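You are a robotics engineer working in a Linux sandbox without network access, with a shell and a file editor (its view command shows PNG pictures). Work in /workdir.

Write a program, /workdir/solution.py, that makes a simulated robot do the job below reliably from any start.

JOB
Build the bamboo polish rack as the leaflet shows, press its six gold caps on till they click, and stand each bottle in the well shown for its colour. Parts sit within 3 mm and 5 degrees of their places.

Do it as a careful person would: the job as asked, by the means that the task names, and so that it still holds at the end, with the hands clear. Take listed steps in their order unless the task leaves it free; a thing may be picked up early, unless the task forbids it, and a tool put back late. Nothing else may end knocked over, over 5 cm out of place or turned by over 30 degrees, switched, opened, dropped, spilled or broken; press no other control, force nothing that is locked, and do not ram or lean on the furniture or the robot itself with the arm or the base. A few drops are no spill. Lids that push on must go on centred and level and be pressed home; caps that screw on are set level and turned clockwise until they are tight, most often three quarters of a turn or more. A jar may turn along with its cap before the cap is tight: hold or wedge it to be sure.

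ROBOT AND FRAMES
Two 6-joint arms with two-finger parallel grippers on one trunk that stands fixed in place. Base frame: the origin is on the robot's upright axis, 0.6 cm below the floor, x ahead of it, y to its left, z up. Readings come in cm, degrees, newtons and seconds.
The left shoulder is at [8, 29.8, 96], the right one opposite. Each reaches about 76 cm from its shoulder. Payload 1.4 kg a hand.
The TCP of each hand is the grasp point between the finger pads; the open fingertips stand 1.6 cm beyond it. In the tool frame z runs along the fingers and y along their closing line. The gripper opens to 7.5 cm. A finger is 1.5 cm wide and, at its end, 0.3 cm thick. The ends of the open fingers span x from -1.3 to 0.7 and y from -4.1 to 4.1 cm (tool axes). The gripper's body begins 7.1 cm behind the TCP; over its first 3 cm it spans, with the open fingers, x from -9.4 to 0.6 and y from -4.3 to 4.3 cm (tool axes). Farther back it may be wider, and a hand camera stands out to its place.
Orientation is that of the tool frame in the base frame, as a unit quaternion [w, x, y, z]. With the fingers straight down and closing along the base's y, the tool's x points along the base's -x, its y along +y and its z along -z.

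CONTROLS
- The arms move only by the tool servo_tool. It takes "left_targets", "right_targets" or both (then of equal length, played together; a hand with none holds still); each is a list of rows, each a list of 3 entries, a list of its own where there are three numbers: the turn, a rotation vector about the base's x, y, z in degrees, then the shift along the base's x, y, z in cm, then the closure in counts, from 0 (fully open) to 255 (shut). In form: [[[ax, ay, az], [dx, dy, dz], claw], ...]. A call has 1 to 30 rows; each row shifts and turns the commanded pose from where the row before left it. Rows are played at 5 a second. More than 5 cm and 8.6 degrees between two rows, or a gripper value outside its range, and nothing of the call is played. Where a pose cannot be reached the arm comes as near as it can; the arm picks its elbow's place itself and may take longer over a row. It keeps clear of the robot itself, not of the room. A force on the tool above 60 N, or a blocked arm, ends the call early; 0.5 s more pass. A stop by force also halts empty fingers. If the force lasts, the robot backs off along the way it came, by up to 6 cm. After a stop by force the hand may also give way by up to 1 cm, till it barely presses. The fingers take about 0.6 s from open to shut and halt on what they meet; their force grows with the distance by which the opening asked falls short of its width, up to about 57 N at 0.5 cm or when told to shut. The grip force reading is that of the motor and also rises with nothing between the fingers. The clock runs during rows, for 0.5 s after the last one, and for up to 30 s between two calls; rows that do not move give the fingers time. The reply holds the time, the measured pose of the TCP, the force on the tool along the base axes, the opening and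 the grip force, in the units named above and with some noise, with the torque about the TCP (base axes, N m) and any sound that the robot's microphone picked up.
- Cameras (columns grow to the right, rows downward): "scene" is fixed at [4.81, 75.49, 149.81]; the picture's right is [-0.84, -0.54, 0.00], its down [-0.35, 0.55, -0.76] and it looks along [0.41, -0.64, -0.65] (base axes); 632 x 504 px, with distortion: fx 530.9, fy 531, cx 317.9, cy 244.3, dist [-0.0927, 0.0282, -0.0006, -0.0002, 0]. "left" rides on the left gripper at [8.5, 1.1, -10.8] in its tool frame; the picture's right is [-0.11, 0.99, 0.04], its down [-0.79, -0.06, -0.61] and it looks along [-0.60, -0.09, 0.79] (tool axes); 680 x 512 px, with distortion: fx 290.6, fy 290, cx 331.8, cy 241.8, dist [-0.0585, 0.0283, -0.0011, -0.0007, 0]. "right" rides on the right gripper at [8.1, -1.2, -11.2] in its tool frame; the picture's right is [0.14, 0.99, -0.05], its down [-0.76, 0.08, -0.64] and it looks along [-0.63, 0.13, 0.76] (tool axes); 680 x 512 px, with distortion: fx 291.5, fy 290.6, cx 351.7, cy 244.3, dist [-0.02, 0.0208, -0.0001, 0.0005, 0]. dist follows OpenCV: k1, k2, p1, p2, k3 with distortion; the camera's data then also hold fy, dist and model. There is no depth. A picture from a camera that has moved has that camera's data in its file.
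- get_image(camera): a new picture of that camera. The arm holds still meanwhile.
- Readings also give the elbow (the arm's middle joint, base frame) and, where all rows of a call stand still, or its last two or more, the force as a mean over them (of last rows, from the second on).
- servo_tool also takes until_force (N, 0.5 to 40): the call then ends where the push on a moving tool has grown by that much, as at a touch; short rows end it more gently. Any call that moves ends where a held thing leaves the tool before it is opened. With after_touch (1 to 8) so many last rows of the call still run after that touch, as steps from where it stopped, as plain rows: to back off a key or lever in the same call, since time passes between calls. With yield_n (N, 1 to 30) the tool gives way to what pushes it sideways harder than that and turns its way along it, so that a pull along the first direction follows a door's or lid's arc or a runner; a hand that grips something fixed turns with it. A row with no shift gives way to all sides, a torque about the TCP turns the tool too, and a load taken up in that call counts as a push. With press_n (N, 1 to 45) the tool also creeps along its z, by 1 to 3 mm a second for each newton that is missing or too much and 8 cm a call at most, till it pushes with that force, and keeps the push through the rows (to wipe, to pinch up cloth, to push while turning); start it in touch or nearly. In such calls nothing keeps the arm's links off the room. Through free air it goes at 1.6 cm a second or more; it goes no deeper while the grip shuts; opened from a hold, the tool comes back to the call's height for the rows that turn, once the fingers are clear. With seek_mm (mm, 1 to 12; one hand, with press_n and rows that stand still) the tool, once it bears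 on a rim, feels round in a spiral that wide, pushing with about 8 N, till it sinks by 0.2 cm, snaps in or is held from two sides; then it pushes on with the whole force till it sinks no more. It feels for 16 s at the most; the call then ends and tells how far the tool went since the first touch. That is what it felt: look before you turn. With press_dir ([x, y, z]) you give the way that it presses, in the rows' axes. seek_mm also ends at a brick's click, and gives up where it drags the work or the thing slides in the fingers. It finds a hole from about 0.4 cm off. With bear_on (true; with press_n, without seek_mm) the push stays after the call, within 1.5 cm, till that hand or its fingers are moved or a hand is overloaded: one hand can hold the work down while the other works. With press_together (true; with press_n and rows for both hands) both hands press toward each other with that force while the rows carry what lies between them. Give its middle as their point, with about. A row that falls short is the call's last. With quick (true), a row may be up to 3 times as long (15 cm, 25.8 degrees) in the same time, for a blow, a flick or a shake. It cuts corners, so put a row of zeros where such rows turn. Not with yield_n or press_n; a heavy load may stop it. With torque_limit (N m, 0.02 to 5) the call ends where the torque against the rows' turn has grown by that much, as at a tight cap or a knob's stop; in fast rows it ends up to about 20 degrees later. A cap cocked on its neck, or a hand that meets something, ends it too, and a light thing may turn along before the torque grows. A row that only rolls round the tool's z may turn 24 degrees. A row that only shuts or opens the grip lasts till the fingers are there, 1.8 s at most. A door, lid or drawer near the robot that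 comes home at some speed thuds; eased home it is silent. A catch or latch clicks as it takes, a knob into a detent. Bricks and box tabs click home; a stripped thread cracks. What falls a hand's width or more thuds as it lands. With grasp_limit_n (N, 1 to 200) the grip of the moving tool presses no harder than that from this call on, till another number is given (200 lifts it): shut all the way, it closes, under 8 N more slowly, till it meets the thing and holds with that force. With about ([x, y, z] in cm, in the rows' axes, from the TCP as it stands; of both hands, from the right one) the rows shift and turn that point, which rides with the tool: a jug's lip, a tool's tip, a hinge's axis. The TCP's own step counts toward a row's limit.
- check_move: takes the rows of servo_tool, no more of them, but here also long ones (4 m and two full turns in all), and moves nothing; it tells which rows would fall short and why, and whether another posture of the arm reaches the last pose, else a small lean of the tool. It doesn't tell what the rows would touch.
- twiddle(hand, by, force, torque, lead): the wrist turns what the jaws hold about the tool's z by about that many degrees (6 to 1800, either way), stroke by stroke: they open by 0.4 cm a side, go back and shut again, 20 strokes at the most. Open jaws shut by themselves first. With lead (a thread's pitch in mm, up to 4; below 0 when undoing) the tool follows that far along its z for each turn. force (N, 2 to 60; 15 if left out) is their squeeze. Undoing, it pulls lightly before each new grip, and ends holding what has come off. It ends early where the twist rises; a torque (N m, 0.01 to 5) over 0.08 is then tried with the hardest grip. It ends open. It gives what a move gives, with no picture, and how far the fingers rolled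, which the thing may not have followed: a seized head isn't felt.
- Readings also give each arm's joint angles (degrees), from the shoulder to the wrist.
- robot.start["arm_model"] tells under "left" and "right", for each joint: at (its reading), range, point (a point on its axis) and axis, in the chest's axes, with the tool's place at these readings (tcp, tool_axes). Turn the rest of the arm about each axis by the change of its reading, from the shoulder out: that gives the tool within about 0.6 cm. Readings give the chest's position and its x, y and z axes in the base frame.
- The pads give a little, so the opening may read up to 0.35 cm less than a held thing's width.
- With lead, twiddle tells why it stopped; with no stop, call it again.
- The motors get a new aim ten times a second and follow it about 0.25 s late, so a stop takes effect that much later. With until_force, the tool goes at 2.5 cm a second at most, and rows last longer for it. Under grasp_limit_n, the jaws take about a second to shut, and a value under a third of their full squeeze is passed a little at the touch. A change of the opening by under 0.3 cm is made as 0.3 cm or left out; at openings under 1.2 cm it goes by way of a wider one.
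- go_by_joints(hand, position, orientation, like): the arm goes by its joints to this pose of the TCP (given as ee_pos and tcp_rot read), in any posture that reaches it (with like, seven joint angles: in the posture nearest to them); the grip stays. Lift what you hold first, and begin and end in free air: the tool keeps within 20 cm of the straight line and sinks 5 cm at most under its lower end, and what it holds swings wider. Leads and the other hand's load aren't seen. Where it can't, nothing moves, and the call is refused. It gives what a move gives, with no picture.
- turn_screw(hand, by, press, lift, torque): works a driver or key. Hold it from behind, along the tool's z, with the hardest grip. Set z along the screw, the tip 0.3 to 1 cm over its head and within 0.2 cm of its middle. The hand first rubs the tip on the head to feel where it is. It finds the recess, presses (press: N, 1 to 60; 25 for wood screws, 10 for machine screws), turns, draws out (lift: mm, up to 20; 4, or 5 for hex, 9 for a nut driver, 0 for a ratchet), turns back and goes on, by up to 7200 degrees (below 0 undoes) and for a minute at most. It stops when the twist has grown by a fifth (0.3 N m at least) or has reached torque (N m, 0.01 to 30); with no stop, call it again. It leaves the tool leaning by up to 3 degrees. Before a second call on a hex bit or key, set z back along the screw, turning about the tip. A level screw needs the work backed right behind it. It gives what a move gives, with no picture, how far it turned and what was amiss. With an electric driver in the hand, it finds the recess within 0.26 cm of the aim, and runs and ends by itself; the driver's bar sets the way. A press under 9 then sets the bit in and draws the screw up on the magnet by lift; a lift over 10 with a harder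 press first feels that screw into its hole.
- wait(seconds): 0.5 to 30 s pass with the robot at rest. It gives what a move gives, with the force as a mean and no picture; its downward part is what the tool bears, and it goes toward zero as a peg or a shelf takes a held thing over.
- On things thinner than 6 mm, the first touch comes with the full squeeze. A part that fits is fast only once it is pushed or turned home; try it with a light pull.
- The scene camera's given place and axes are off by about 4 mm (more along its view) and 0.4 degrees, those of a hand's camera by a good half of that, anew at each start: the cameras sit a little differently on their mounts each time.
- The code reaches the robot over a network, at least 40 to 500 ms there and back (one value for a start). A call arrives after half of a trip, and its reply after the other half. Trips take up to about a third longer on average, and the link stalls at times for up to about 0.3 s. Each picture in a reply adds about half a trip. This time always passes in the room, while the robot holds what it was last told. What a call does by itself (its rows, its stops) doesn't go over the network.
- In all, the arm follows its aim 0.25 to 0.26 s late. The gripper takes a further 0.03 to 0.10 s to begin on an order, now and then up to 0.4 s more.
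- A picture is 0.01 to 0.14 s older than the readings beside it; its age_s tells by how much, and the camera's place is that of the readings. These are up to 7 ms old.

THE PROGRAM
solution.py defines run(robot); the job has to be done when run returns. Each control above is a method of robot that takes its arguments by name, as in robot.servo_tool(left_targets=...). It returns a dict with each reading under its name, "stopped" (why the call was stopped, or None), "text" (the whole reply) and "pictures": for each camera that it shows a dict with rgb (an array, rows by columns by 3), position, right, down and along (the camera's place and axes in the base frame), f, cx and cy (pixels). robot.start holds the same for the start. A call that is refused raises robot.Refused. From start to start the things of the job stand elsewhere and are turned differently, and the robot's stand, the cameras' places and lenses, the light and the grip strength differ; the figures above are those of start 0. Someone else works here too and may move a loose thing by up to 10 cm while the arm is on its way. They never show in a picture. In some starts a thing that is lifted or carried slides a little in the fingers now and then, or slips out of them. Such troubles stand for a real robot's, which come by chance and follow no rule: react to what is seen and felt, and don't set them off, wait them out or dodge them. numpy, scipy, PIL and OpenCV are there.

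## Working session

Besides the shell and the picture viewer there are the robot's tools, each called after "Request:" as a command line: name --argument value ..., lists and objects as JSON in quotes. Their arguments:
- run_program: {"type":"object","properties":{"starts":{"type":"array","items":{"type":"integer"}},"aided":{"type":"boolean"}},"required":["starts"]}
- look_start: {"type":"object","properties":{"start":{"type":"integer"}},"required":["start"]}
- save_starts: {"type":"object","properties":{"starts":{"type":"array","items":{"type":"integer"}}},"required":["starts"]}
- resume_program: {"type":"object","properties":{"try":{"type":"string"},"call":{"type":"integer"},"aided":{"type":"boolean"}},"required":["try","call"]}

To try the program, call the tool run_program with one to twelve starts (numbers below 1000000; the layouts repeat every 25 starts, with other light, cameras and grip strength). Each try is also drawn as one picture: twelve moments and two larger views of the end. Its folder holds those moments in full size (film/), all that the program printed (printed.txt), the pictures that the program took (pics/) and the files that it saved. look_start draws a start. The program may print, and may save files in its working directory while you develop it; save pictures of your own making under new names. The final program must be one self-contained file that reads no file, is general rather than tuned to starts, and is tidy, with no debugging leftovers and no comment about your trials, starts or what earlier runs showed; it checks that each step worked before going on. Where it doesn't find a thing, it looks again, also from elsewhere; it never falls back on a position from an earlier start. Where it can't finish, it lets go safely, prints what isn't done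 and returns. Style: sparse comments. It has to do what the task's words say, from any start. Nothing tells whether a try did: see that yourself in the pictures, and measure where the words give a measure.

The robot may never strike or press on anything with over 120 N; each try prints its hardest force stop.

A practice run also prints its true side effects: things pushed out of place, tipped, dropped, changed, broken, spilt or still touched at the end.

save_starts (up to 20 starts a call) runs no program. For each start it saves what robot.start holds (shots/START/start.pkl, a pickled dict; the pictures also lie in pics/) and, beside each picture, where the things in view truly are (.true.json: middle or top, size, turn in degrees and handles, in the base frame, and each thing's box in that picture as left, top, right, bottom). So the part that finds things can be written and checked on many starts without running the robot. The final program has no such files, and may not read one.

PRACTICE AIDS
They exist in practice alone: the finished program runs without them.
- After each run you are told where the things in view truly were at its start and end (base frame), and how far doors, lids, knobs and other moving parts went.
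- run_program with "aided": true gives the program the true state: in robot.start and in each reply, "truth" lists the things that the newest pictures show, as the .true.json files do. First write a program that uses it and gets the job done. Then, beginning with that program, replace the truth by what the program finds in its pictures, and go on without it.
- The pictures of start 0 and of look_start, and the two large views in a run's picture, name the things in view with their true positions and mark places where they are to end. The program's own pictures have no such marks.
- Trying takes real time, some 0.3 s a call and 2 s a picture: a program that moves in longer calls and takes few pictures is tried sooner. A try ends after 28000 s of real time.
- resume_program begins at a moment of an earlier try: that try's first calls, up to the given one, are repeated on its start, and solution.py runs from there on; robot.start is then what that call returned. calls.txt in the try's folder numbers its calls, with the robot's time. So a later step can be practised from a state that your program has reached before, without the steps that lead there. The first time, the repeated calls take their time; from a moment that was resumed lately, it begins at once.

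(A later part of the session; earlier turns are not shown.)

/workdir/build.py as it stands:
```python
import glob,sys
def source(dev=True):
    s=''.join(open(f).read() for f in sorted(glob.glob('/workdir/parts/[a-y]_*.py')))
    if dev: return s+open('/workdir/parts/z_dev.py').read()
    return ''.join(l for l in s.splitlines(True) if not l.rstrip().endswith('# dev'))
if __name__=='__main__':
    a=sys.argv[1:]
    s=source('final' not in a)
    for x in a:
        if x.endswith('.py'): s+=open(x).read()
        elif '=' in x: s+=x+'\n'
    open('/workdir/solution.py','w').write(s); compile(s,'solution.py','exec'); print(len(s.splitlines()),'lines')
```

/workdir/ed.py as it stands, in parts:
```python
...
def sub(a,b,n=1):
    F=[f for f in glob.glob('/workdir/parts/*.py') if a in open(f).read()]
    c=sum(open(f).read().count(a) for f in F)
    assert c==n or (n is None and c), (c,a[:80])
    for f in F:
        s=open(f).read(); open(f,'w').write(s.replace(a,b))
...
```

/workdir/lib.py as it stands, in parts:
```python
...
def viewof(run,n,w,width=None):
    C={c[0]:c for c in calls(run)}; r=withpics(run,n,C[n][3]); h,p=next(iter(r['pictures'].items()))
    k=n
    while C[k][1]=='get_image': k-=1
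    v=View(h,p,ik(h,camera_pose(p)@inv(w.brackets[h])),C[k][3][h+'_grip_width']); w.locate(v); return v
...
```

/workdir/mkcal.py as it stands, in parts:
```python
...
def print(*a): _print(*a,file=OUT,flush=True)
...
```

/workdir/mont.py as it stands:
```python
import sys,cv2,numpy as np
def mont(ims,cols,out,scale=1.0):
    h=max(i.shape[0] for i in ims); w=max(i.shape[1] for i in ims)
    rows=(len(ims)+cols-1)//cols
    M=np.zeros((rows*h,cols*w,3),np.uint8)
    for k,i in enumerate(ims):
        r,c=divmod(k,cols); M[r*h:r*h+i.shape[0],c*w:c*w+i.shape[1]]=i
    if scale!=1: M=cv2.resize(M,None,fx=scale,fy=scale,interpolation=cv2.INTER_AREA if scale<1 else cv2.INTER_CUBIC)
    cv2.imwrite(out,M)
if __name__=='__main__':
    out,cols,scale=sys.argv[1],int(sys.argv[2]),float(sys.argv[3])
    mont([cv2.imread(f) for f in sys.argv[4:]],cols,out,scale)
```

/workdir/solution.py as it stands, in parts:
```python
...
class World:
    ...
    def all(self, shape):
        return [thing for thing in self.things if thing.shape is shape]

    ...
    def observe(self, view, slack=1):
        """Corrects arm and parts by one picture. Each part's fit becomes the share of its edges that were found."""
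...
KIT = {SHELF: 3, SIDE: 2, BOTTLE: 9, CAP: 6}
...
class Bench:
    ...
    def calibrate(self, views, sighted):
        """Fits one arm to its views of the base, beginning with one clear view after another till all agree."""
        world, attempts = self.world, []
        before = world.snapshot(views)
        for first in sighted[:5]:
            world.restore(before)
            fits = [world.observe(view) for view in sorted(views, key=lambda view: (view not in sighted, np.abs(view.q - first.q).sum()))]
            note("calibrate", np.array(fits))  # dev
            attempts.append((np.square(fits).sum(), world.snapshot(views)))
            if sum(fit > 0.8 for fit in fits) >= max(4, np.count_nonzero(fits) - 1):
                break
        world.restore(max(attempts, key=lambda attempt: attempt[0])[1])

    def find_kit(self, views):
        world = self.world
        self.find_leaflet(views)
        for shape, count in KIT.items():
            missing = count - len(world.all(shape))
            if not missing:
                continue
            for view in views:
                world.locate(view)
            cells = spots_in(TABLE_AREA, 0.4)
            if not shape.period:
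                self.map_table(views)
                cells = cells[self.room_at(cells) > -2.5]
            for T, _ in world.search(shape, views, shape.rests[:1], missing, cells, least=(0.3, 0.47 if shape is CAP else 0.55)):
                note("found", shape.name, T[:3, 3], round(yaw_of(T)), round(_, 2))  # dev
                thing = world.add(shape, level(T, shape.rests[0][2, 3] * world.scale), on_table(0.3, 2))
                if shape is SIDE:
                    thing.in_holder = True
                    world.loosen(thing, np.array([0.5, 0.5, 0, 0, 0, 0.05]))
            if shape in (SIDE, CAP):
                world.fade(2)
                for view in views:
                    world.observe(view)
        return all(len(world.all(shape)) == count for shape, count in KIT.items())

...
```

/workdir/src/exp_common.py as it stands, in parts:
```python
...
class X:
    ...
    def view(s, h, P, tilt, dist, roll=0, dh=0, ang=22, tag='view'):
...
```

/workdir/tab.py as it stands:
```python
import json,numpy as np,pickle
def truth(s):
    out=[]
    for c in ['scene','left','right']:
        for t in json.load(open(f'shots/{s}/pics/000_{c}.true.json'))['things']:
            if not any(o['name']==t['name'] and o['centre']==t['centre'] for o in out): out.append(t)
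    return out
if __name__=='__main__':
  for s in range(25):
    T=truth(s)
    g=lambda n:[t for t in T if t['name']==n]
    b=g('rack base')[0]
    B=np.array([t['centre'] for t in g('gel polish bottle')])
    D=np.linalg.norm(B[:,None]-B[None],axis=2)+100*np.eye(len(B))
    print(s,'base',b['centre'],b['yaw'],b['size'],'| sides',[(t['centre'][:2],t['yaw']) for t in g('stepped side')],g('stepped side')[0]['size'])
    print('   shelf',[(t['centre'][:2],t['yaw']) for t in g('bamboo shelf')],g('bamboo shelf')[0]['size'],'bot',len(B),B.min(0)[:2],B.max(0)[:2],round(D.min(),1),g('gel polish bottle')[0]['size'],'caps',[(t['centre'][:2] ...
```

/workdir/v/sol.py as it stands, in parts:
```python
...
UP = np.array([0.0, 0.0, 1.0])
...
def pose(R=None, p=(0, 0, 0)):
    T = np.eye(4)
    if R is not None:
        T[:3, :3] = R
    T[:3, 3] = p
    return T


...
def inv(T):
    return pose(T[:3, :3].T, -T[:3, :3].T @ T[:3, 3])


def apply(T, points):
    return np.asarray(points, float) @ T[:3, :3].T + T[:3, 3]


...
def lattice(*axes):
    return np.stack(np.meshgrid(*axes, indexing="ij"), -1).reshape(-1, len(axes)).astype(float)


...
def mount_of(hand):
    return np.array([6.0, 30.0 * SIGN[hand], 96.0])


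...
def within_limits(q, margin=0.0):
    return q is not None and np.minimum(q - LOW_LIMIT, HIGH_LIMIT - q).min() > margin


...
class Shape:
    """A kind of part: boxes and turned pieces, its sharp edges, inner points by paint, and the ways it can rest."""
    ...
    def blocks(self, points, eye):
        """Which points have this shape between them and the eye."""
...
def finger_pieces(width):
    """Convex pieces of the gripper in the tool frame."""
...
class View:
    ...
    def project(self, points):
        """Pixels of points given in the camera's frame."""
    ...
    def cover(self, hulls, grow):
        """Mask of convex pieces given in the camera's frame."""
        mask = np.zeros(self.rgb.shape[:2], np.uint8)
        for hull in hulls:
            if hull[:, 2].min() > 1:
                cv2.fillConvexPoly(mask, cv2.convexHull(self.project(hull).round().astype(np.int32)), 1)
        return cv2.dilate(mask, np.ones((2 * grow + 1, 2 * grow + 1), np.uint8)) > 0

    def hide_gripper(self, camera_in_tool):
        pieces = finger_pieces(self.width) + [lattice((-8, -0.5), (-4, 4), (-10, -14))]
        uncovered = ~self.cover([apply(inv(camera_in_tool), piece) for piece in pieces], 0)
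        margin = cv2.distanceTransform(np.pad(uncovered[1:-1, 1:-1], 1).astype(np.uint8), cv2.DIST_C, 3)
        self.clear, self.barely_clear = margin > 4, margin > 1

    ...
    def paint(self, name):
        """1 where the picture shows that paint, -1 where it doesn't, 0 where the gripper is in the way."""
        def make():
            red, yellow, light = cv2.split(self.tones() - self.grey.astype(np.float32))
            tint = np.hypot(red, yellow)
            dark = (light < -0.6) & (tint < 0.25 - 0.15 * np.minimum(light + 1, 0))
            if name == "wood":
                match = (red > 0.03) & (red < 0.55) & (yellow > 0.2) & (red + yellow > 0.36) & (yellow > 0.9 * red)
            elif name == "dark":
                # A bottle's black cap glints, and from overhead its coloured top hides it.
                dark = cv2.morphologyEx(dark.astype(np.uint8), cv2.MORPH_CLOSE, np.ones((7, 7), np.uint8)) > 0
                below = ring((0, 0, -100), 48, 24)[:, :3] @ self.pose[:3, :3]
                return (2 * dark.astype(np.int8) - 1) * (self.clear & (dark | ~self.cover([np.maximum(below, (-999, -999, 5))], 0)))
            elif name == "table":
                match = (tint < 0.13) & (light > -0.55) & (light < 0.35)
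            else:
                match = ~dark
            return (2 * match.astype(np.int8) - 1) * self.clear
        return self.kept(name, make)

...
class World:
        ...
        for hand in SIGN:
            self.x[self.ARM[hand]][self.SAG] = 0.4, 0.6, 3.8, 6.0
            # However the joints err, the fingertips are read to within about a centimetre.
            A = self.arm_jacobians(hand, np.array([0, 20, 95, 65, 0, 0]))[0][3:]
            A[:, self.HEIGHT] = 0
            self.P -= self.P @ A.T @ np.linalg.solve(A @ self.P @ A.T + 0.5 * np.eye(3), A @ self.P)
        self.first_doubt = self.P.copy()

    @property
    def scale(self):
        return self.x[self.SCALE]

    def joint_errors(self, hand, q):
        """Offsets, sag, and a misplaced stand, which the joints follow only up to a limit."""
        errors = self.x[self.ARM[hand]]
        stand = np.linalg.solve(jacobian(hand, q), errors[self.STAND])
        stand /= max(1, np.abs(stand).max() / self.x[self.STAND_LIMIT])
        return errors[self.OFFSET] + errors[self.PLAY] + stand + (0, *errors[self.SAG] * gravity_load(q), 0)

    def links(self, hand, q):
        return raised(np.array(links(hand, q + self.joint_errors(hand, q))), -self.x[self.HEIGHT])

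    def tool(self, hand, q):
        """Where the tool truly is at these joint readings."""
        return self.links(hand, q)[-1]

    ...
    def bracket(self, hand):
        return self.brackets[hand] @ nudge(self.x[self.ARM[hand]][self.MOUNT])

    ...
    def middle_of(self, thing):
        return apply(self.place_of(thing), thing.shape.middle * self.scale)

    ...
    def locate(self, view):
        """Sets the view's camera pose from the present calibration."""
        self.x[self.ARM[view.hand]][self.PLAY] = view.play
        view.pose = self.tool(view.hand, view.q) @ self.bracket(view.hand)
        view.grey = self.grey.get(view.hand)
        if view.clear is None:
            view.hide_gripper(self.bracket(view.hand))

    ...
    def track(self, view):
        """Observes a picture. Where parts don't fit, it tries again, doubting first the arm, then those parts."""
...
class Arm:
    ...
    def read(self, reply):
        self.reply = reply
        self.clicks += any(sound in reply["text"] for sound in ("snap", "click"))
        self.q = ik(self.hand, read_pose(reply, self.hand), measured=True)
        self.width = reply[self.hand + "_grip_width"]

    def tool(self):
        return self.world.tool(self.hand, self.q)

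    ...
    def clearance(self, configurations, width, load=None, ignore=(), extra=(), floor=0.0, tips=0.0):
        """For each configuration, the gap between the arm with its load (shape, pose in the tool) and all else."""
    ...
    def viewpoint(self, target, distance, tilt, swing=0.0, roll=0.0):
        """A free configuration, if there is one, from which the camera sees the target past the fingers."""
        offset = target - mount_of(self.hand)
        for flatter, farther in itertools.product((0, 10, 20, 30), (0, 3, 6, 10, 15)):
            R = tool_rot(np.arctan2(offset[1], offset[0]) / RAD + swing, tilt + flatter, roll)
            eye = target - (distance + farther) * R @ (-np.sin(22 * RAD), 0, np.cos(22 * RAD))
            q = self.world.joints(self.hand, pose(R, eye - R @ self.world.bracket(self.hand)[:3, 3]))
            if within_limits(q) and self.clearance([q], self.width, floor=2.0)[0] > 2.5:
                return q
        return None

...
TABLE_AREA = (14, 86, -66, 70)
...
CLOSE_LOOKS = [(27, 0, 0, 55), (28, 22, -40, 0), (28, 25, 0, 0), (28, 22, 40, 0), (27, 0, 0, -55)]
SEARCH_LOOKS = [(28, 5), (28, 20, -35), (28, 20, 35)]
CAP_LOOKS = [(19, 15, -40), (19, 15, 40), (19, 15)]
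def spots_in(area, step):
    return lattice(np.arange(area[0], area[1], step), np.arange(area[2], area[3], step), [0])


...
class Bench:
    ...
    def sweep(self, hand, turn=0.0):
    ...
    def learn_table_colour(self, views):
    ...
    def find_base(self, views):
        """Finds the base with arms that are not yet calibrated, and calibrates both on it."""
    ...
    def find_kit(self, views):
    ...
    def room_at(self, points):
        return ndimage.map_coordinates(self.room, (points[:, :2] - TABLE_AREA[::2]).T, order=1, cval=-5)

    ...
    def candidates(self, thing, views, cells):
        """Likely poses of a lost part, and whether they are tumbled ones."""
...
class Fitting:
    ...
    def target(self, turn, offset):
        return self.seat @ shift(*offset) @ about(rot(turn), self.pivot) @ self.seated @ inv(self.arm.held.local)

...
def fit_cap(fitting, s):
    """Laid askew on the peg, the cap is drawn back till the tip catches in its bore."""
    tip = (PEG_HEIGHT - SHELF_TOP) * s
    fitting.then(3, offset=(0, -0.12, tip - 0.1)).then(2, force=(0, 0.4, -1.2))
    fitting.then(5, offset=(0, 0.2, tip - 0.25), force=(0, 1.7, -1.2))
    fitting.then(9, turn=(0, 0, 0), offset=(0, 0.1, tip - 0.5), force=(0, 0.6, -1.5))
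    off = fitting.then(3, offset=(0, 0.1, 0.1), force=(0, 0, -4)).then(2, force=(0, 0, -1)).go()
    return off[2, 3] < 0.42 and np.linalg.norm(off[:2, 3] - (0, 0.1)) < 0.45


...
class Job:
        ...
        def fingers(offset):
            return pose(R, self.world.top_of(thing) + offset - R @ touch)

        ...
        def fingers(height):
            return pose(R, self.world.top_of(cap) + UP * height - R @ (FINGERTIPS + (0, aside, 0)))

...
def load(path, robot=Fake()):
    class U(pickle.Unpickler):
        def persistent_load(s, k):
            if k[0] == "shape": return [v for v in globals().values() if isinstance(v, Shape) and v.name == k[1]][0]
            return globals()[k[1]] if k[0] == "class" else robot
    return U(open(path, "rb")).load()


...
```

View /workdir/runs/057_start126/pics/000_scene.png

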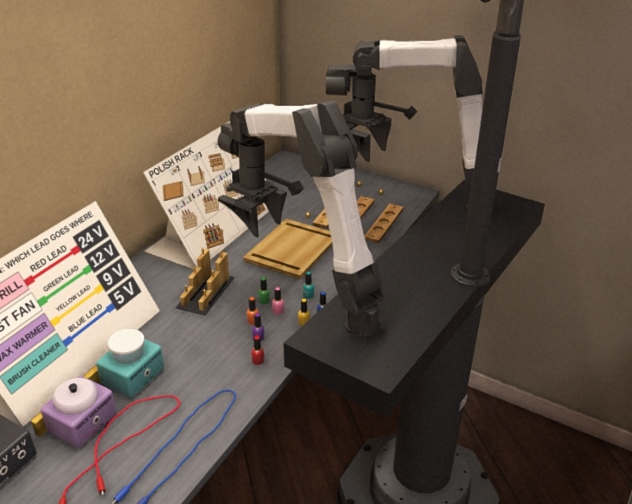

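```bash
cd /workdir && cat > t70.py <<'E'
from lib import *
sol.note=lambda *a:None
run='runs/057_start126'
b,th,views=load(f'{run}/state/384_search.pkl'); w=b.world
print(w.x[0], mount_of('left'))
views=[viewof(run,369,w)]+views
ims=[]
for v in views:
    w.locate(v); im=v.rgb[...,::-1].copy(); im=(255*(im/255.)**.6).astype(np.uint8)
    print(v.hand,v.pose[:3,3])
    for x,z,c in ((15.8,85.2,(0,0,255)),(15,84.4,(0,255,0))):
        P=lattice([x],np.arange(-40,40.1,1),[z-w.x[0]]); C=apply(inv(v.pose),P); uv=v.project(C[C[:,2]>.5*np.hypot(C[:,0],C[:,1])])
        for p in uv: cv2.circle(im,tuple(p.round().astype(int).tolist()),2,c,-1)
    ims.append(cv2.resize(im,None,fx=.6,fy=.6))
ims=ims[:6]
cv2.imwrite('v/m.png',np.vstack([np.hstack(ims[:3]),np.hstack(ims[3:6])]))
E
python3 t70.py
```

```text
73.89923010763157 [ 6. 30. 96.]
right [11.59 10.5  18.35]
left [14.07 20.19 25.82]
left [20.54 31.11 24.04]
left [ 2.19 15.83 23.94]
right [17.73 -1.26 26.29]
right [ 4.92 -0.8  24.01]
right [26.48 -7.81 21.84]
```

View /workdir/v/m.png

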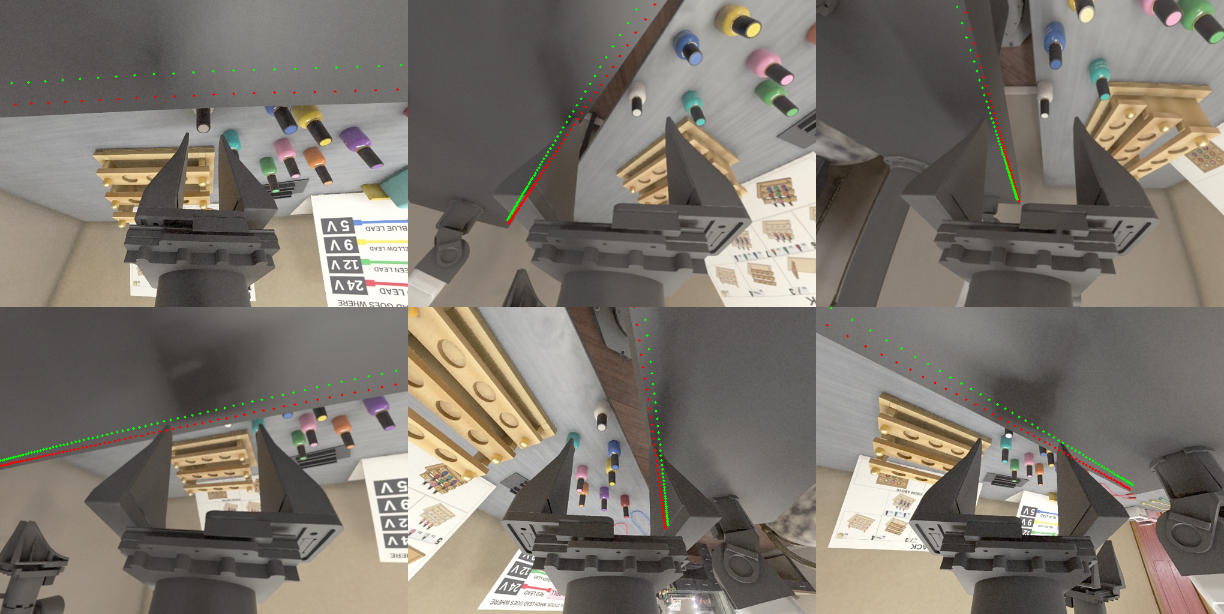

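```bash
cd /workdir && cat > t71.py <<'E'
import re,glob,numpy as np
Z=[]
for f in sorted(glob.glob('runs/05[1347]_*/out.txt')):
    L=open(f).read().split('\n'); cur=None
    for i,l in enumerate(L):
        if 'CARRY' in l: cur=l.split()[2]
        if cur=='cap' and '  at ' in l and '(0, 0.1, 0.1)' in l:
            m=re.findall(r'\[([^\]]*)\]',l); off=np.array(m[2].split(),float)
            mis='MISFIT' in L[i+1]; 
            Z.append((off[2],off[0],off[1],mis,f[5:17],m[0]))
z=np.array([a[0] for a in Z]); print(len(z),np.percentile(z,[0,5,25,50,75,95,99,100]))
for a in sorted(Z)[-14:]: print(a)
print([a for a in Z if a[3]])
E
python3 t71.py; sed -n 1,150p parts/h_plan.py
```

```text
236 [-0.02    0.05    0.1     0.13    0.18    0.26    0.4695  0.79  ]
(np.float64(0.25), np.float64(0.03), np.float64(0.15), False, '054_start122', '218')
(np.float64(0.26), np.float64(-0.16), np.float64(0.03), False, '054_start121', '212')
(np.float64(0.26), np.float64(0.1), np.float64(0.14), False, '051_start107', '205')
(np.float64(0.27), np.float64(0.1), np.float64(0.12), False, '054_start128', '226')
(np.float64(0.28), np.float64(0.02), np.float64(0.03), False, '057_start133', '230')
(np.float64(0.28), np.float64(0.1), np.float64(0.15), False, '053_start111', '269')
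(np.float64(0.29), np.float64(-0.12), np.float64(0.09), False, '057_start130', '326')
(np.float64(0.33), np.float64(0.01), np.float64(0.05), False, '051_start105', '258')
(np.float64(0.36), np.float64(-0.05), np.float64(0.01), False, '057_start130', '510')
(np.float64(0.44), np.float64(0.01), np.float64(0.21), True, '057_start130', '462')
(np.float64(0.45), np.float64(-0.03), np.float64(0.25), True, '057_start130', '452')
(np.float64(0.48), np.float64(0.1), np.float64(0.23), True, '057_start130', '473')
(np.float64(0.68), np.float64(0.11), np.float64(0.39), True, '053_start114', '215')
(np.float64(0.79), np.float64(0.01), np.float64(0.44), True, '054_start121', '251')
[(np.float64(0.68), np.float64(0.11), np.float64(0.39), True, '053_start114', '215'), (np.float64(0.79), np.float64(0.01), np.float64(0.44), True, '054_start121', '251'), (np.float64(0.45), np.float64(-0.03), np.float64(0.25), True, '057_start130', '452'), (np.float64(0.44), np.float64(0.01), np.float64(0.21), True, '057_start130', '462'), (np.float64(0.48), np.float64(0.1), np.float64(0.23), True, '057_start130', '473')]


# ---------------------------------------------------------------- choosing how to carry a part

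RELAY_COST = 3.3
RAKE_STROKE = 5.0


class Hold:
    """A way to grip a part: the tool's pose in the part's frame, with the pads' middle at the given point.
    A part may be let go askew, to tip into its rest; the landing hold then tells how the hand stands to that rest."""

    def __init__(self, R, point, width, cost, floor=0.2, precise=True, slack=1.5, landing=None):
        tips = lattice((-0.5, 0.6), (-width / 2 - 0.5, width / 2 + 0.5), [1.6 - PAD]) @ R.T
        self.point = np.array([point[0], point[1], max(point[2], floor - tips[:, 2].min())])
        self.tool = pose(R, self.point - PAD * R[:, 2])
        self.width, self.cost, self.precise, self.landing = width, cost, precise, landing or self
        self.opening = min(width + slack, FULL_OPENING)
        corners = [lattice((-0.5, 0.6), (-self.opening / 2 - 0.3, self.opening / 2 + 0.3), [1.6]), lattice([-9.8], (-4.3, 4.3), [-5.9])]
        self.corners = apply(self.tool, np.vstack(corners))

    def lowest(self, T):
        """How low fingertips and gripper come with the part at T."""
        return (self.corners @ T[2, :3]).min() + T[2, 3]


def holds(shape, s):
    if shape is BASE:
        for end, y, tilt in itertools.product((-1, 1), (-5, -2.5, 0), (0, 10, 20, 30)):
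            yield Hold(tool_rot(90, tilt), (end * 10.93 * s, y * s, 0), 1.75 * s, (tilt / 30) ** 2, 0.95 * s, slack=0.85)
    elif shape is SIDE:
        for heading, tilt in itertools.product((90, -90), range(-10, 51, 10)):
            for cost, point in enumerate([(0, 2.3, 3.7), (0, 4.6, 5.8), (0, -1, 3.4)]):
                yield Hold(tool_rot(heading, tilt), np.array(point) * s, 1.2 * s, cost / 2 + ((tilt - 15) / 25) ** 2)
        for heading, tilt in itertools.product((0, 180), range(-60, 71, 10)):
            R, cost = tool_rot(heading, tilt), 1.5 + ((tilt - 10) / 25) ** 2
            yield Hold(R, (0, 5 * s, 0), 5 * s, cost, 5.6 * s, -20 <= tilt <= 40)
            if abs(tilt) >= 40:
                yield Hold(R, (-0.5 * np.sign(R[0, 2]), 5 * s, 0), 5 * s, cost + 4, 5.6 * s, False)
    elif shape is SHELF:
        for x, tilt in itertools.product((0, -2.5, 2.5, -5, -7.5), range(0, 41, 10)):
            for skew in (0, -6, 6) if tilt < 30 else (0,):
                cost = (x / 3) ** 2 + ((tilt - 8) / 25) ** 2 + abs(skew)
                yield Hold(rx(skew) @ tool_rot(0, tilt), (x * s, 0, 0), 4.7 * s, cost, 0.25, abs(x) < 6 and not skew)
    elif shape is CAP:
        for tilt in (-34, -20, 0, 12, 24, 34, 42, 47, 51):
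            yield Hold(tool_rot(0, tilt), (0, 0, 0.75), 1.6 * s, ((tilt - 12) / 22) ** 2, 0.3, -25 < tilt < 45)
        for way in (-1, 1):
            for tilt in (57, 147):
                yield fallen_cap_hold(tool_rot(0, way * tilt), s, 6, fallen_cap_hold(tool_rot(0, way * (tilt - 24)), s, 0))
            for R in (tool_rot(0, way * 90), tool_rot(0, way * 123), rx(way * 90)):
                yield fallen_cap_hold(R, s, 10)
    else:
        for tilt in (-120, -90, -60, -45, -20, 0, 12, 24, 36, 48, 62, 90, 120):
            yield Hold(tool_rot(0, tilt), (0, 0, 5.2 * s), 1.55 * s, ((tilt - 12) / 30) ** 2, precise=abs(tilt) < 70)


def fallen_cap_hold(R, s, cost, landing=None):
    return Hold(R, 0.7 * UP - 0.3 * R[:, 2], 1.6 * s, cost, -np.inf, False, landing=landing)


def variants(shape, T):
    """The poses in which a part looks as it does at T."""
    if shape is BASE:
        return [T]
    if not shape.period and abs(T[2, 2]) < 0.7:
        T = T @ pose(rz(np.arctan2(T[2, 1], T[2, 0]) / RAD))
    return [T @ pose(rz(turn)) for turn in range(0, 360, shape.period or 15)]


def strain(q):
    """How awkward a configuration is."""
    if not within_limits(q):
        return np.inf
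    spare = np.r_[np.minimum(q - LOW_LIMIT, HIGH_LIMIT - q), body_gap(q) - 1 if q[2] + 2 * abs(q[0]) > 120 else 3]
    if spare[-1] < -0.6:
        return np.inf
    return 2 * (np.maximum(0, 1 - spare / (10, 10, 30, 10, 10, 10, 3)) ** 2).sum() + ((q[[0, 4, 5]] / (90, 50, 150)) ** 2).sum()


class Stop:
    """One end of a carry: an arm with a hold on the part at pose T, which it comes to from a height above."""

    def __init__(self, arm, hold, T, height, cost):
        self.arm, self.hold, self.T, self.height, self.cost = arm, hold, T, height, cost


class Planner:
    def __init__(self, bench):
        self.bench, self.world = bench, bench.world

    def stop(self, arm, thing, hold, T, entry=None, ignore=()):
        """The best way for this arm and hold to get at the part at pose T. The entry is the motion from T to where fitting starts."""
        world, shape, best, bound = self.world, thing.shape, None, np.inf
        bottom, top = np.sort(apply(T, shape.skin * world.scale)[:, 2])[[0, -1]]
        options = [(strain(world.joints(arm.hand, U @ hold.tool)), U) for U in variants(shape, T) if hold.lowest(U) > bottom]
        for cost, U in sorted(options, key=lambda option: option[0]):
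            if cost >= bound:
                break
            height = max(3.5, top + 2 - apply(U, hold.point)[2])
            moves = [shift(0, 0, h) for h in (0, 1.5, height)] + ([] if entry is None else [entry, raised(entry, 3.5)])
            way = [world.joints(arm.hand, move @ U @ hold.tool) for move in moves]
            if not all(within_limits(q, 0 if entry is None else 2) and q[2] > LOW_LIMIT[2] + 4 for q in way):
                continue
            itself = [] if shape is BASE else [(shape, U)]
            gap = arm.clearance(way[:3], hold.opening, ignore=[thing, *ignore], extra=itself, floor=-0.6, tips=0.5).min()
            cost = max([cost] + [strain(q) for q in way[2:4]]) + 4 * max(0, 1 - gap / 0.9) ** 2
            if gap > 0.3 and cost < bound:
                best, bound = Stop(arm, hold, U, height, cost), cost
        return best

    def stops(self, thing, T, choices, entry=None, ignore=()):
        stops = [self.stop(arm, thing, hold, T, entry, ignore) for arm in self.bench.arms.values() for hold in choices]
        return sorted(filter(None, stops), key=lambda stop: stop.cost + stop.hold.cost)

    def base_move(self):
        """The way to where the arms' levers are short enough to press each cap home, and the parts that stand in it."""
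        world, base, s = self.world, self.bench.base, self.world.scale
        moves = lattice(np.arange(-15, 6), np.arange(-14, 15), (-16, -8, 0, 8, 16))
        poses = np.array([shift(x, y, 0) @ base.local @ pose(rz(turn)) for x, y, turn in moves])
        pegs = apply_all(poses, lattice((-SLOT_X, SLOT_X), ROW_Y, [0]) * s)
        lever = np.min([np.linalg.norm((pegs - mount_of(hand))[..., :2], axis=2) for hand in SIGN], 0).max(1)
        costs = (np.maximum(0, lever - 45.3) / 1.2) ** 2 + (np.maximum(0, 39 - poses[:, 0, 3]) / 2) ** 2 + 8 * poses[:, 0, 0] ** 2
        costs += 1.5 * moves.any(1) + 0.05 * np.linalg.norm(moves * (1, 1, 0.3), axis=1)
        others = [thing for thing in world.standing() if thing is not base and not thing.carrier]
        feet = [apply(thing.local, thing.shape.skin * s) * (1, 1, 0) + 0.8 * UP for thing in others]
        rim = loop(oblong(11.8, 9))[:, :3] * s
        best, bound = ([], []), costs[~moves.any(1)][0]
        for k in np.argsort(costs):
            if costs[k] >= bound:
                break
            way = [blend(base.local, poses[k], share) for share in (0.25, 0.5, 0.75, 1)]
            gaps = np.min([BASE.distance(apply(inv(T), np.vstack(feet)) / s) * s for T in way], 0)
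            gaps = np.minimum.reduceat(gaps, np.cumsum([0] + [len(points) for points in feet[:-1]]))
            blocking = [thing for thing, gap in zip(others, gaps) if gap < (3 if thing.in_holder else 1.6)]
            overhang = np.maximum(0, 0.5 - self.bench.room_at(apply_all(np.array(way), rim).reshape(-1, 3)))
            cost = costs[k] + sum({SIDE: 100, SHELF: 4}.get(thing.shape, 1.0) for thing in blocking) + 0.3 * (overhang ** 2).sum()
            if cost < bound:
                best, bound = (way, blocking), cost
        note("base move", base.local[:2, 3], yaw_of(base.local), [(T[:2, 3], yaw_of(T)) for T in best[0][-1:]], [t.shape.name for t in best[1]], bound)  # dev
        return best

    def base_grip(self, way):
        """A hold on the base's rim with which one arm can drag it all the way."""
        base, options = self.bench.base, []
        for first in self.stops(base, base.local, list(holds(BASE, self.world.scale))):
            stops = [first] + [self.stop(first.arm, base, first.hold, T) for T in way]
            if all(stops):
                options.append((first.hold.cost + first.cost + max(stop.cost for stop in stops), first))
        if not options:
```

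```bash
cd /workdir && cat ed.py && sed -n 75,134p parts/b_shapes.py && grep -n "def mount_of" -A3 parts/a_math.py && cat t45.py
```

```text
import glob
def sub(a,b,n=1):
    F=[f for f in glob.glob('/workdir/parts/*.py') if a in open(f).read()]
    c=sum(open(f).read().count(a) for f in F)
    assert c==n or (n is None and c), (c,a[:80])
    for f in F:
        s=open(f).read(); open(f,'w').write(s.replace(a,b))
def between(a,b,new):
    F=[f for f in glob.glob('/workdir/parts/*.py') if a in open(f).read()]; assert len(F)==1,(F,a)
    s=open(F[0]).read(); assert s.count(a)==1,a; i=s.index(a); j=s.index(b,i+len(a)) if b else len(s)
    open(F[0],'w').write(s[:i]+new+s[j:])
    def blocks(self, points, eye):
        """Which points have this shape between them and the eye."""
        start = points[:, None] - self.centres
        way = (eye - points)[:, None] + 1e-9
        halves = self.halves - np.where(self.is_round, 0.15 * self.halves[:, 0], 0.03)[:, None]
        halves[self.is_round, 2] -= 0.2 * self.halves[self.is_round, 0]
        a, b = (-halves - start) / way, (halves - start) / way
        enter, leave = np.maximum(np.minimum(a, b).max(2), 0), np.minimum(np.maximum(a, b).min(2), 1)
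        nearest = np.clip(-(start * way)[..., :2].sum(2) / (way[..., :2] ** 2).sum(2), enter, leave)
        passes = np.linalg.norm((start + nearest[..., None] * way)[..., :2], axis=2) > halves[:, 0]
        return ((leave > enter) & ~(passes & self.is_round)).any(1)

    def distance(self, points):
        d = np.abs(points[:, None] - self.centres)
        d[:, self.is_round, 0] = np.hypot(d[:, self.is_round, 0], d[:, self.is_round, 1])
        d[:, self.is_round, 1] = 0
        d -= self.halves
        return (np.linalg.norm(np.maximum(d, 0), axis=2) + np.minimum(d.max(2), 0)).min(1)


def make_side():
    outline, boxes, pegs, core = [(-0.6, 7.5, 0), (-0.6, -7.5, 0)], [], [], []
    for y, top in zip(ROW_Y, STEP_TOP):
        outline += [(-0.6, y - 2.5, top), (-0.6, y + 2.5, top)]
        boxes.append(((-0.6, y - 2.5, 0), (0.6, 7.5, top)))
        pegs.append((y, [(PEG_RADIUS, top), (PEG_RADIUS, top + PEG_HEIGHT - 0.1), (PEG_RADIUS - 0.1, top + PEG_HEIGHT)]))
        core += [(0, y + dy, z) for dy in (-2.2, -0.7, 0.7, 2.2) for z in np.arange(top - 0.3, 1, -2.2)]
        core.append((0, y, top + 1.6))
    lying = [pose(ry(a), (0, 0, 0.6)) for a in (-90, 90)]
    return Shape("side", 360, {"wood": np.array(core)}, [shift(0, 0, HOLDER_TOP), pose()] + lying,
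                 boxes, pegs, [prism(outline, (1.2, 0, 0))])


SIDE = make_side()
BASE = Shape("base", 180, {"wood": lattice(np.linspace(-11.2, 11.2, 8), np.linspace(-8.4, 8.4, 6), [1.3])}, [pose()],
             [((-11.8, -9, 0), (11.8, 9, BASE_TOP))], (),
             [prism(oblong(11.8, 9), (0, 0, BASE_TOP))] + [loop(oblong(0.655, 7.56, BASE_TOP, x)) for x in (-SLOT_X, SLOT_X)])
SHELF = Shape("shelf", 180, {"wood": lattice(np.linspace(-10.4, 10.4, 12), (-2, 2), [0.8])}, [pose()],
              [((-10.8, -2.35, 0), (10.8, 2.35, SHELF_TOP))], (),
              [prism(oblong(10.8, 2.35), (0, 0, SHELF_TOP))] + [ring((x, 0, SHELF_TOP), 0.345, 8) for x in (-SLOT_X, SLOT_X)]
              + [ring((x, 0, SHELF_TOP), 1.515, 14) for x in WELL_X])
CAP = Shape("cap", 0, {"wood": np.vstack([ring((0, 0, z), 0.35, 4)[:, :3] for z in (0.5, 1.0)])},
            [pose(), pose(ry(90), (0, 0, 0.8))], turned=[(0, [(0.785, 0), (0.785, 1.1), (0.63, 1.37), (0.3, 1.51), (0, 1.55)])])
BOTTLE = Shape("bottle", 0, {"dark": np.vstack([ring((0, 0, z), 0.35, 4)[:, :3] for z in (4.3, 5.1)]),
                             "colour": np.vstack([ring((0, 0, z), 1.0, 5)[:, :3] for z in (0.8, 2.0)])},
               [pose(), pose(ry(80), (0, 0, 1.4)), pose(ry(90), (0, 0, 1.4))],
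               turned=[(0, [(1.28, 0), (1.43, 0.25), (1.43, 2.9), (1.22, 3.35), (0.8, 3.6)]), (0, [(0.8, 3.85), (0.7, 6.9)])],
               edges=[ring((0, 0, 6.95), 0.56, 8)])
HOLDER_RAILS = Shape("rails", 180, {}, [], [((-1.3, -5.0, -0.5), (1.3, 5.0, 1.1))])


def finger_pieces(width):
    """Convex pieces of the gripper in the tool frame."""
    levels = [(1.6, -0.5, 0.3), (-1.0, -2.3, 0.75), (-5.3, -7.1, 2.4), (-7.1, -8.6, 2.4)]
    pieces = []
    for side in (-1, 1):
        slices = [side * np.array([0, width / 2, 0]) + [(0.6, 0, z), (0.6, side * out, z), (far, 0, z), (far, side * out, z)]
                  for z, far, out in levels]
        pieces += [np.vstack(pair) for pair in zip(slices, slices[1:])]
    return pieces + [lattice((-9.4, 0.6), (-4.6, 4.6), (-6.2, -10.5))]
145:def mount_of(hand):
146-    return np.array([6.0, 30.0 * SIGN[hand], 96.0])
147-
148-
from lib import *
import re
sol.note=lambda *a:None
F=[sorted(glob.glob(r+'/state/*sweep.pkl')) for r in sorted(glob.glob('runs/04[3-9]*')+glob.glob('runs/05*'))]
F=[f[0] for f in F if f]
for f in F[int(sys.argv[1])::int(sys.argv[2])]:
    run=f.split('/state')[0]; t=time.time()
    b,views=load(f); b.learn_table_colour(views); ok=b.find_base(views) and b.find_kit(views)
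    old=np.array([[float(x) for x in m.split()] for m in re.findall(r' found \w+ \[([^\]]*)\]',open(run+'/out.txt').read())])
    new=np.array([t.local[:3,3] for t in b.world.things[1:]])
    print(run,ok,[len(b.world.all(s)) for s in KIT],np.linalg.norm((new[:,None]-old)[...,:2],axis=2).min(1).max().round(2) if len(old) and len(new) else '',round(time.time()-t),flush=True)
```

```bash
cd /workdir && cat > e1.py <<'E'
from ed import *
sub('''HOLDER_RAILS = Shape("rails", 180, {}, [], [((-1.3, -5.0, -0.5), (1.3, 5.0, 1.1))])
''','''HOLDER_RAILS = Shape("rails", 180, {}, [], [((-1.3, -5.0, -0.5), (1.3, 5.0, 1.1))])
# The beam that carries the arms, in the robot's base frame.
BEAM_POINTS = lattice(np.linspace(-8, 16.6, 25), np.arange(-40, 41), (79, 85.3))
BEAM = Shape("beam", 360, {}, [], [(BEAM_POINTS.min(0), BEAM_POINTS.max(0))])
''')
sub('''    def hide_gripper(self, camera_in_tool):
        pieces = finger_pieces(self.width) + [lattice((-8, -0.5), (-4, 4), (-10, -14))]
        uncovered = ~self.cover([apply(inv(camera_in_tool), piece) for piece in pieces], 0)
''','''    def hide_robot(self, camera_in_tool, beam):
        pieces = finger_pieces(self.width) + [lattice((-8, -0.5), (-4, 4), (-10, -14))]
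        beam = apply(inv(self.pose), beam)
        beam = beam[beam[:, 2] > np.maximum(1, 0.65 * np.hypot(beam[:, 0], beam[:, 1]))]
        uncovered = ~self.cover([apply(inv(camera_in_tool), piece) for piece in pieces] + [beam] * (len(beam) > 2), 0)
''')
sub("view.hide_gripper(self.bracket(view.hand))","view.hide_robot(self.bracket(view.hand), BEAM_POINTS - self.table_top)")
sub('''    def joint_errors(self, hand, q):''','''    @property
    def table_top(self):
        """The origin of all poses here, in the robot's base frame."""
        return UP * self.x[self.HEIGHT]

    def joint_errors(self, hand, q):''')
sub("0 where the gripper is in the way","0 where the robot is in the way")
sub('''        for flatter, farther in itertools.product((0, 10, 20, 30), (0, 3, 6, 10, 15)):''','''        for flatter, farther in itertools.product((0, 10, 20, 30, -10, -20), (0, 3, 6, 10, 15)):''')
sub('''            if within_limits(q) and self.clearance([q], self.width, floor=2.0)[0] > 2.5:
''','''            hidden = BEAM.blocks(nearest + self.world.table_top, eye + self.world.table_top)[0]
            if within_limits(q) and not hidden and self.clearance([q], self.width, floor=2.0)[0] > 2.5:
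''')
sub('''        offset = target - mount_of(self.hand)
        for flatter''','''        offset, nearest = target - mount_of(self.hand), np.array([[target[0] - 2, target[1], 0]])
        for flatter''')
sub("from which the camera sees the target past the fingers.","from which the camera sees the target past the fingers and the beam.")
sub("return off[2, 3] < 0.42 and np.linalg.norm(off[:2, 3] - (0, 0.1)) < 0.45","return off[2, 3] < 0.52 and np.linalg.norm(off[:2, 3] - (0, 0.1)) < 0.45")
E
python3 e1.py && cat > t72.py <<'E'
from lib import *
sol.note=lambda *a:print('   ',*a)
sol.true_near=lambda *a:[]
run='runs/057_start126'
for n in (377,384,422):
    b,th,views=load(f'{run}/state/{n}_search.pkl'); w=b.world
    for v in views: v.clear=None; v.cache={}; w.locate(v)
    for t in w.things: t.lost=t is th
    last=w.middle_of(th)*(1,1,.3)
    cells=spots_in(TABLE_AREA,.4); cells=cells[b.room_at(cells)>-2.5]
    if n<400: cells=cells[np.linalg.norm(cells-last,axis=1)<18]
    P,tum=b.candidates(th,views,cells); print(n,[T[:3,3] for T in P],tum)
    if n==384:
        th.lost=False
        v=viewof(run,369,w); w.track(v); print('fit',th.fit)
        ims=[]
        for v in [v]+views[:5]:
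            im=v.rgb[...,::-1].copy(); im=(255*(im/255.)**.6).astype(np.uint8); im[~v.clear,2]=160; ims.append(cv2.resize(im,None,fx=.6,fy=.6))
        cv2.imwrite('v/m.png',np.vstack([np.hstack(ims[:3]),np.hstack(ims[3:6])]))
        for a in b.arms.values():
            for way in SEARCH_LOOKS+CLOSE_LOOKS+CAP_LOOKS:
                q=a.viewpoint(last,*way); print(a.hand,way,None if q is None else (w.tool(a.hand,q)@w.bracket(a.hand))[:3,3])
E
python3 t72.py
```

```text
    refound tumbled? 1.195753559155621 [(array([22.35, 10.37, -0.05]), 1, np.float64(1.26)), (array([22.33, 10.38, -0.11]), 2, np.float64(1.25))]
    refound scores [np.float64(1.195753559155621)]
377 [array([22.35, 10.42,  0.06])] False
    refound tumbled? 1.1732697249252286 [(array([22.35, 10.4 ,  0.  ]), 0, np.float64(1.2)), (array([22.33, 10.39,  0.01]), 0, np.float64(1.2))]
    refound scores [np.float64(1.1732697249252286)]
384 [array([22.34, 10.36,  0.  ])] False
fit 0.8666666666666667
left (28, 5) [14.24 20.12 25.96]
left (28, 20, -35) [20.64 31.03 24.05]
left (28, 20, 35) [12.26 13.1  26.97]
left (27, 0, 0, 55) [25.03 20.12 26.05]
left (28, 22, -40, 0) [22.45 31.89 23.31]
left (28, 25, 0, 0) [14.24 20.12 25.96]
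left (28, 22, 40, 0) None
left (27, 0, 0, -55) [12.31  9.5  26.05]
left (19, 15, -40) [22.44 27.81 24.17]
left (19, 15, 40) [16.06 11.49 22.05]
left (19, 15) [13.95 20.47 26.85]
right (28, 5) [17.61 -1.42 25.96]
right (28, 20, -35) [13.58  4.66 26.97]
right (28, 20, 35) [26.57 -7.91 21.82]
right (27, 0, 0, 55) [12.53  8.1  26.05]
right (28, 22, -40, 0) [12.32  5.03 26.59]
right (28, 25, 0, 0) [ 13.86 -10.65  22.15]
right (28, 22, 40, 0) [28.37 -8.15 21.15]
right (27, 0, 0, -55) [27.88  1.86 26.05]
right (19, 15, -40) [16.7   7.35 22.05]
right (19, 15, 40) [27.75 -6.25 24.17]
right (19, 15) [15.82 -5.81 24.17]
    refound tumbled? 0.9 [(array([22.4 , 10.39,  0.03]), 1, np.float64(1.2)), (array([46.19, 35.81,  1.32]), 100, np.float64(0.97))]
422 [array([22.4 , 10.39,  0.03])] True
```

View /workdir/v/m.png

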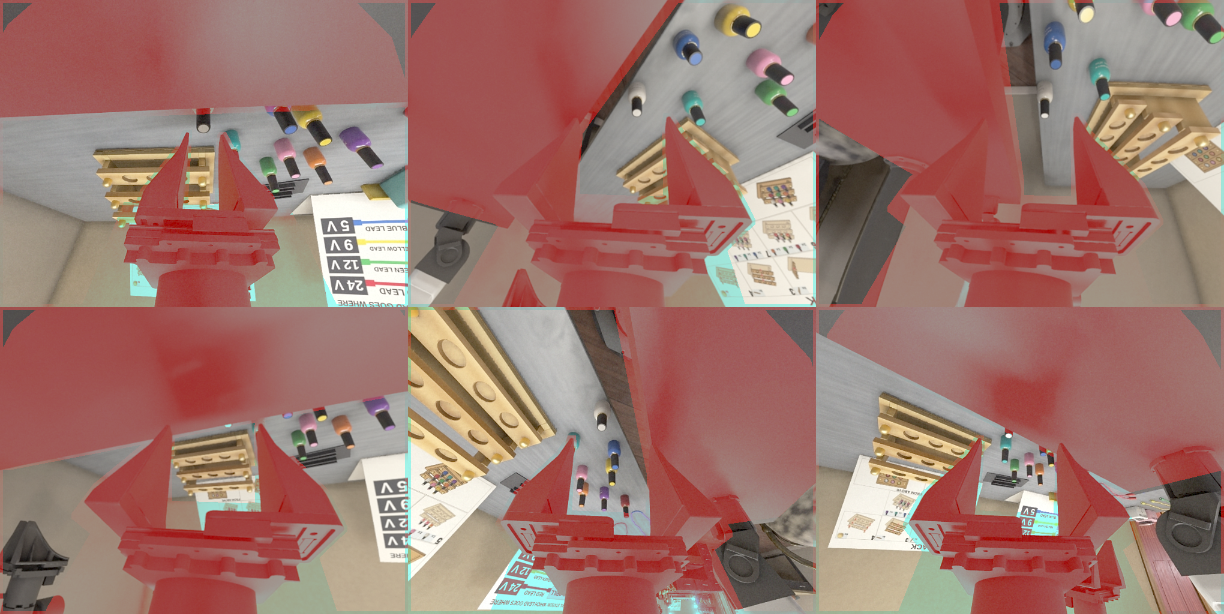

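```bash
cd /workdir && python3 - <<'E'
from ed import *
sub("np.maximum(1, 0.65 * np.hypot","np.maximum(1, 0.58 * np.hypot")
E
python3 -c "import lib"; nproc; (python3 t45.py 0 2 > v/r0.txt 2>&1 &) ; sleep 3; python3 t45.py 1 2 > v/r1.txt 2>&1; sleep 30; cat v/r0.txt v/r1.txt | cut -c6- | paste - - | cut -c1-150
```

```text
2
Still running in the background as job /tmp/bash_jobs.1000/790a3c07ecaf (pid 15389).
```

```bash
cd /workdir && pgrep -f t45.py; cat v/r0.txt v/r1.txt | wc -l; cat v/r0.txt v/r1.txt | grep -c True; cat v/r0.txt v/r1.txt | awk '$2!="True" || $7>1.0'
```

```text
78
78
runs/047_start66 True [3, 2, 9, 6] 5.8 16
runs/047_start67 True [3, 2, 9, 6] 65.7 15
runs/048_start66 True [3, 2, 9, 6] 11.9 13
runs/057_start130 True [3, 2, 9, 6] 6.7 19
```

```bash
cd /workdir && grep -E " found |\] base|calibrate" runs/057_start130/out.txt | sed -E 's/np.float64//g; s/ +/ /g; s/array//g' | cut -c1-160 | head -40; cat > t73.py <<'E'
from lib import *
sol.note=lambda *a:print(*a) if a[0]=='found' else None
b,views=load(sorted(glob.glob('runs/057_start130/state/*sweep.pkl'))[0]); b.learn_table_colour(views); ok=b.find_base(views) and b.find_kit(views)
E
python3 t73.py
```

```text
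[39] base [((1.43), ([54.28, 9.87]), 5), ((1.33), ([53.97, 9.54]), 7), ((1.31), ([54.52, 10.02]), 1), ((1.26), ([54. , 9.68]), 4), ((1.24), ([54.02, 9.4 ]), 8),
[39] calibrate [0.99 0.87 1. 0.98 0.89 0.92 0. 0.97 0.91 0. ]
[39] calibrate [1. 0. 0.94 0.99 1. 0. 0.84 0. ]
[39] found shelf [ 59.77 -18.83 -0.02] 103 1.37
[39] found shelf [ 51.89 -21.18 0.01] 101 1.36
[39] found shelf [ 40.35 -24.61 0.08] 90 1.32
[39] found side [57.65 37.43 0.42] -151 1.24
[39] found bottle [41.98 39.88 0.09] -3 1.35
[39] found bottle [49.65 52.04 0.08] 2 1.33
[39] found bottle [34.13 46.92 0.06] 0 1.25
[39] found bottle [33.36 21.15 0.02] -1 1.25
[39] found bottle [38.86 32.26 0.1 ] 1 1.25
[39] found bottle [35.34 -0.99 0.16] 5 1.24
[39] found bottle [33.8 34.08 0.05] 3 1.23
[39] found bottle [36.82 26.21 -0.02] -2 1.23
[39] found bottle [36.43 17.71 0.02] -3 1.2
[39] found cap [ 71.17 -25.58 -0.02] -1 1.3
[39] found cap [ 71.26 -16.66 0.08] -1 1.29
[39] found cap [ 65.33 -30.9 0.03] -1 1.26
[39] found cap [38.84 -8.18 0.05] 2 1.26
[39] found cap [ 74.85 -30.08 0.03] 0 1.25
[39] found cap [63.42 34.09 0.01] 0 1.24
[77] found side [61.98 39.6 0.45] -153 1.29
[104] base move [53.54 11.03] -70.36 [(([40.54, 17.03]), (-86.35598037328481))] ['bottle', 'bottle', 'bottle'] 5.29
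[158] base move [40.87 17.31] -85.31 [] [] 0.07
found shelf [ 59.77 -18.83  -0.02] 103 1.37
found shelf [ 51.89 -21.18   0.01] 101 1.36
found shelf [ 40.35 -24.61   0.08] 90 1.32
found side [57.61 37.38  0.51] -152 1.27
found side [61.94 39.62  0.45] -152 1.13
found bottle [41.94 39.84  0.06] -2 1.35
found bottle [49.61 52.02  0.07] -4 1.33
found bottle [36.4  17.67  0.06] -2 1.27
found bottle [38.8  32.16  0.1 ] -3 1.25
found bottle [34.08 46.85  0.08] -1 1.25
found bottle [33.33 21.12  0.06] 0 1.24
found bottle [35.31 -1.06  0.15] 0 1.24
found bottle [33.75 34.02  0.08] 3 1.23
found bottle [36.83 26.18  0.02] 0 1.22
found cap [ 71.11 -25.57   0.02] 2 1.3
found cap [ 71.31 -16.64   0.05] -2 1.29
found cap [38.82 -8.22  0.07] 2 1.26
found cap [ 65.33 -30.91  -0.  ] -1 1.25
found cap [ 74.84 -30.08   0.03] 0 1.25
found cap [ 76.4  -21.45  -0.03] 4 1.25
```

```bash
cd /workdir && cat > e1.py <<'E'
from ed import *
sub('''                    world.observe(view)
        return all(len(world.all(shape)) == count for shape, count in KIT.items())
''','''                    world.observe(view)
            if len(world.all(shape)) < count:
                return False
        return True
''')
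sub('''    def find_kit(self, views):
''','''    def find_kit(self, views):
        """Finds the large parts first, so that no piece of one is taken for a small part."""
''')
E
python3 e1.py && rm -rf v/parts_bak9 && cp -r parts v/parts_bak9 && python3 build.py final && python3 lint.py; grep -n -i -E "note\(|keep\(|DEV|saw\(|open\(|pickle|truth" solution.py | head; sed -n 1,30p solution.py; grep -n "#" solution.py | cut -c1-170
```

```text
2461 lines
attrs never read []
2461
"""Builds the bamboo polish rack, clicks its caps on and fills its wells as the leaflet shows.

Units are cm, degrees and newtons. The world frame is the base frame lowered to the table top.
"""
import collections
import contextlib
import functools
import itertools

import cv2
import numpy as np
from scipy import ndimage
from scipy.optimize import linear_sum_assignment
from scipy.spatial import cKDTree
from scipy.spatial.transform import Rotation


# ---------------------------------------------------------------- geometry

UP = np.array([0.0, 0.0, 1.0])
RAD = np.pi / 180


def rot(v):
    return cv2.Rodrigues(np.asarray(v, float) * RAD)[0]


def rotvec(R):
    return Rotation.from_matrix(R).as_rotvec() / RAD

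18:# ---------------------------------------------------------------- geometry
134:# ---------------------------------------------------------------- arm kinematics
220:# ---------------------------------------------------------------- the parts, at their nominal size
341:# The beam that carries the arms, in the robot's base frame.
357:# ---------------------------------------------------------------- pictures
438:                # A bottle's black cap glints, and from overhead its coloured top hides it.
485:# ---------------------------------------------------------------- what is where
534:            # However the joints err, the fingertips are read to within about a centimetre.
908:                # A wall may have the wood's colour, but then it goes on upward.
1031:# ---------------------------------------------------------------- the leaflet
1134:# ---------------------------------------------------------------- moving the arms
1375:# ---------------------------------------------------------------- looking over the table
1379:# Azimuth and heading (both toward the middle), radius and tilt of the hand.
1384:# Distance, tilt, swing and roll of closer looks.
1671:# ---------------------------------------------------------------- choosing how to carry a part
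1952:# ---------------------------------------------------------------- fitting parts by feel
2055:# ---------------------------------------------------------------- the job
2326:            # The jolt of a stiff cap going home may stop the arm.
```

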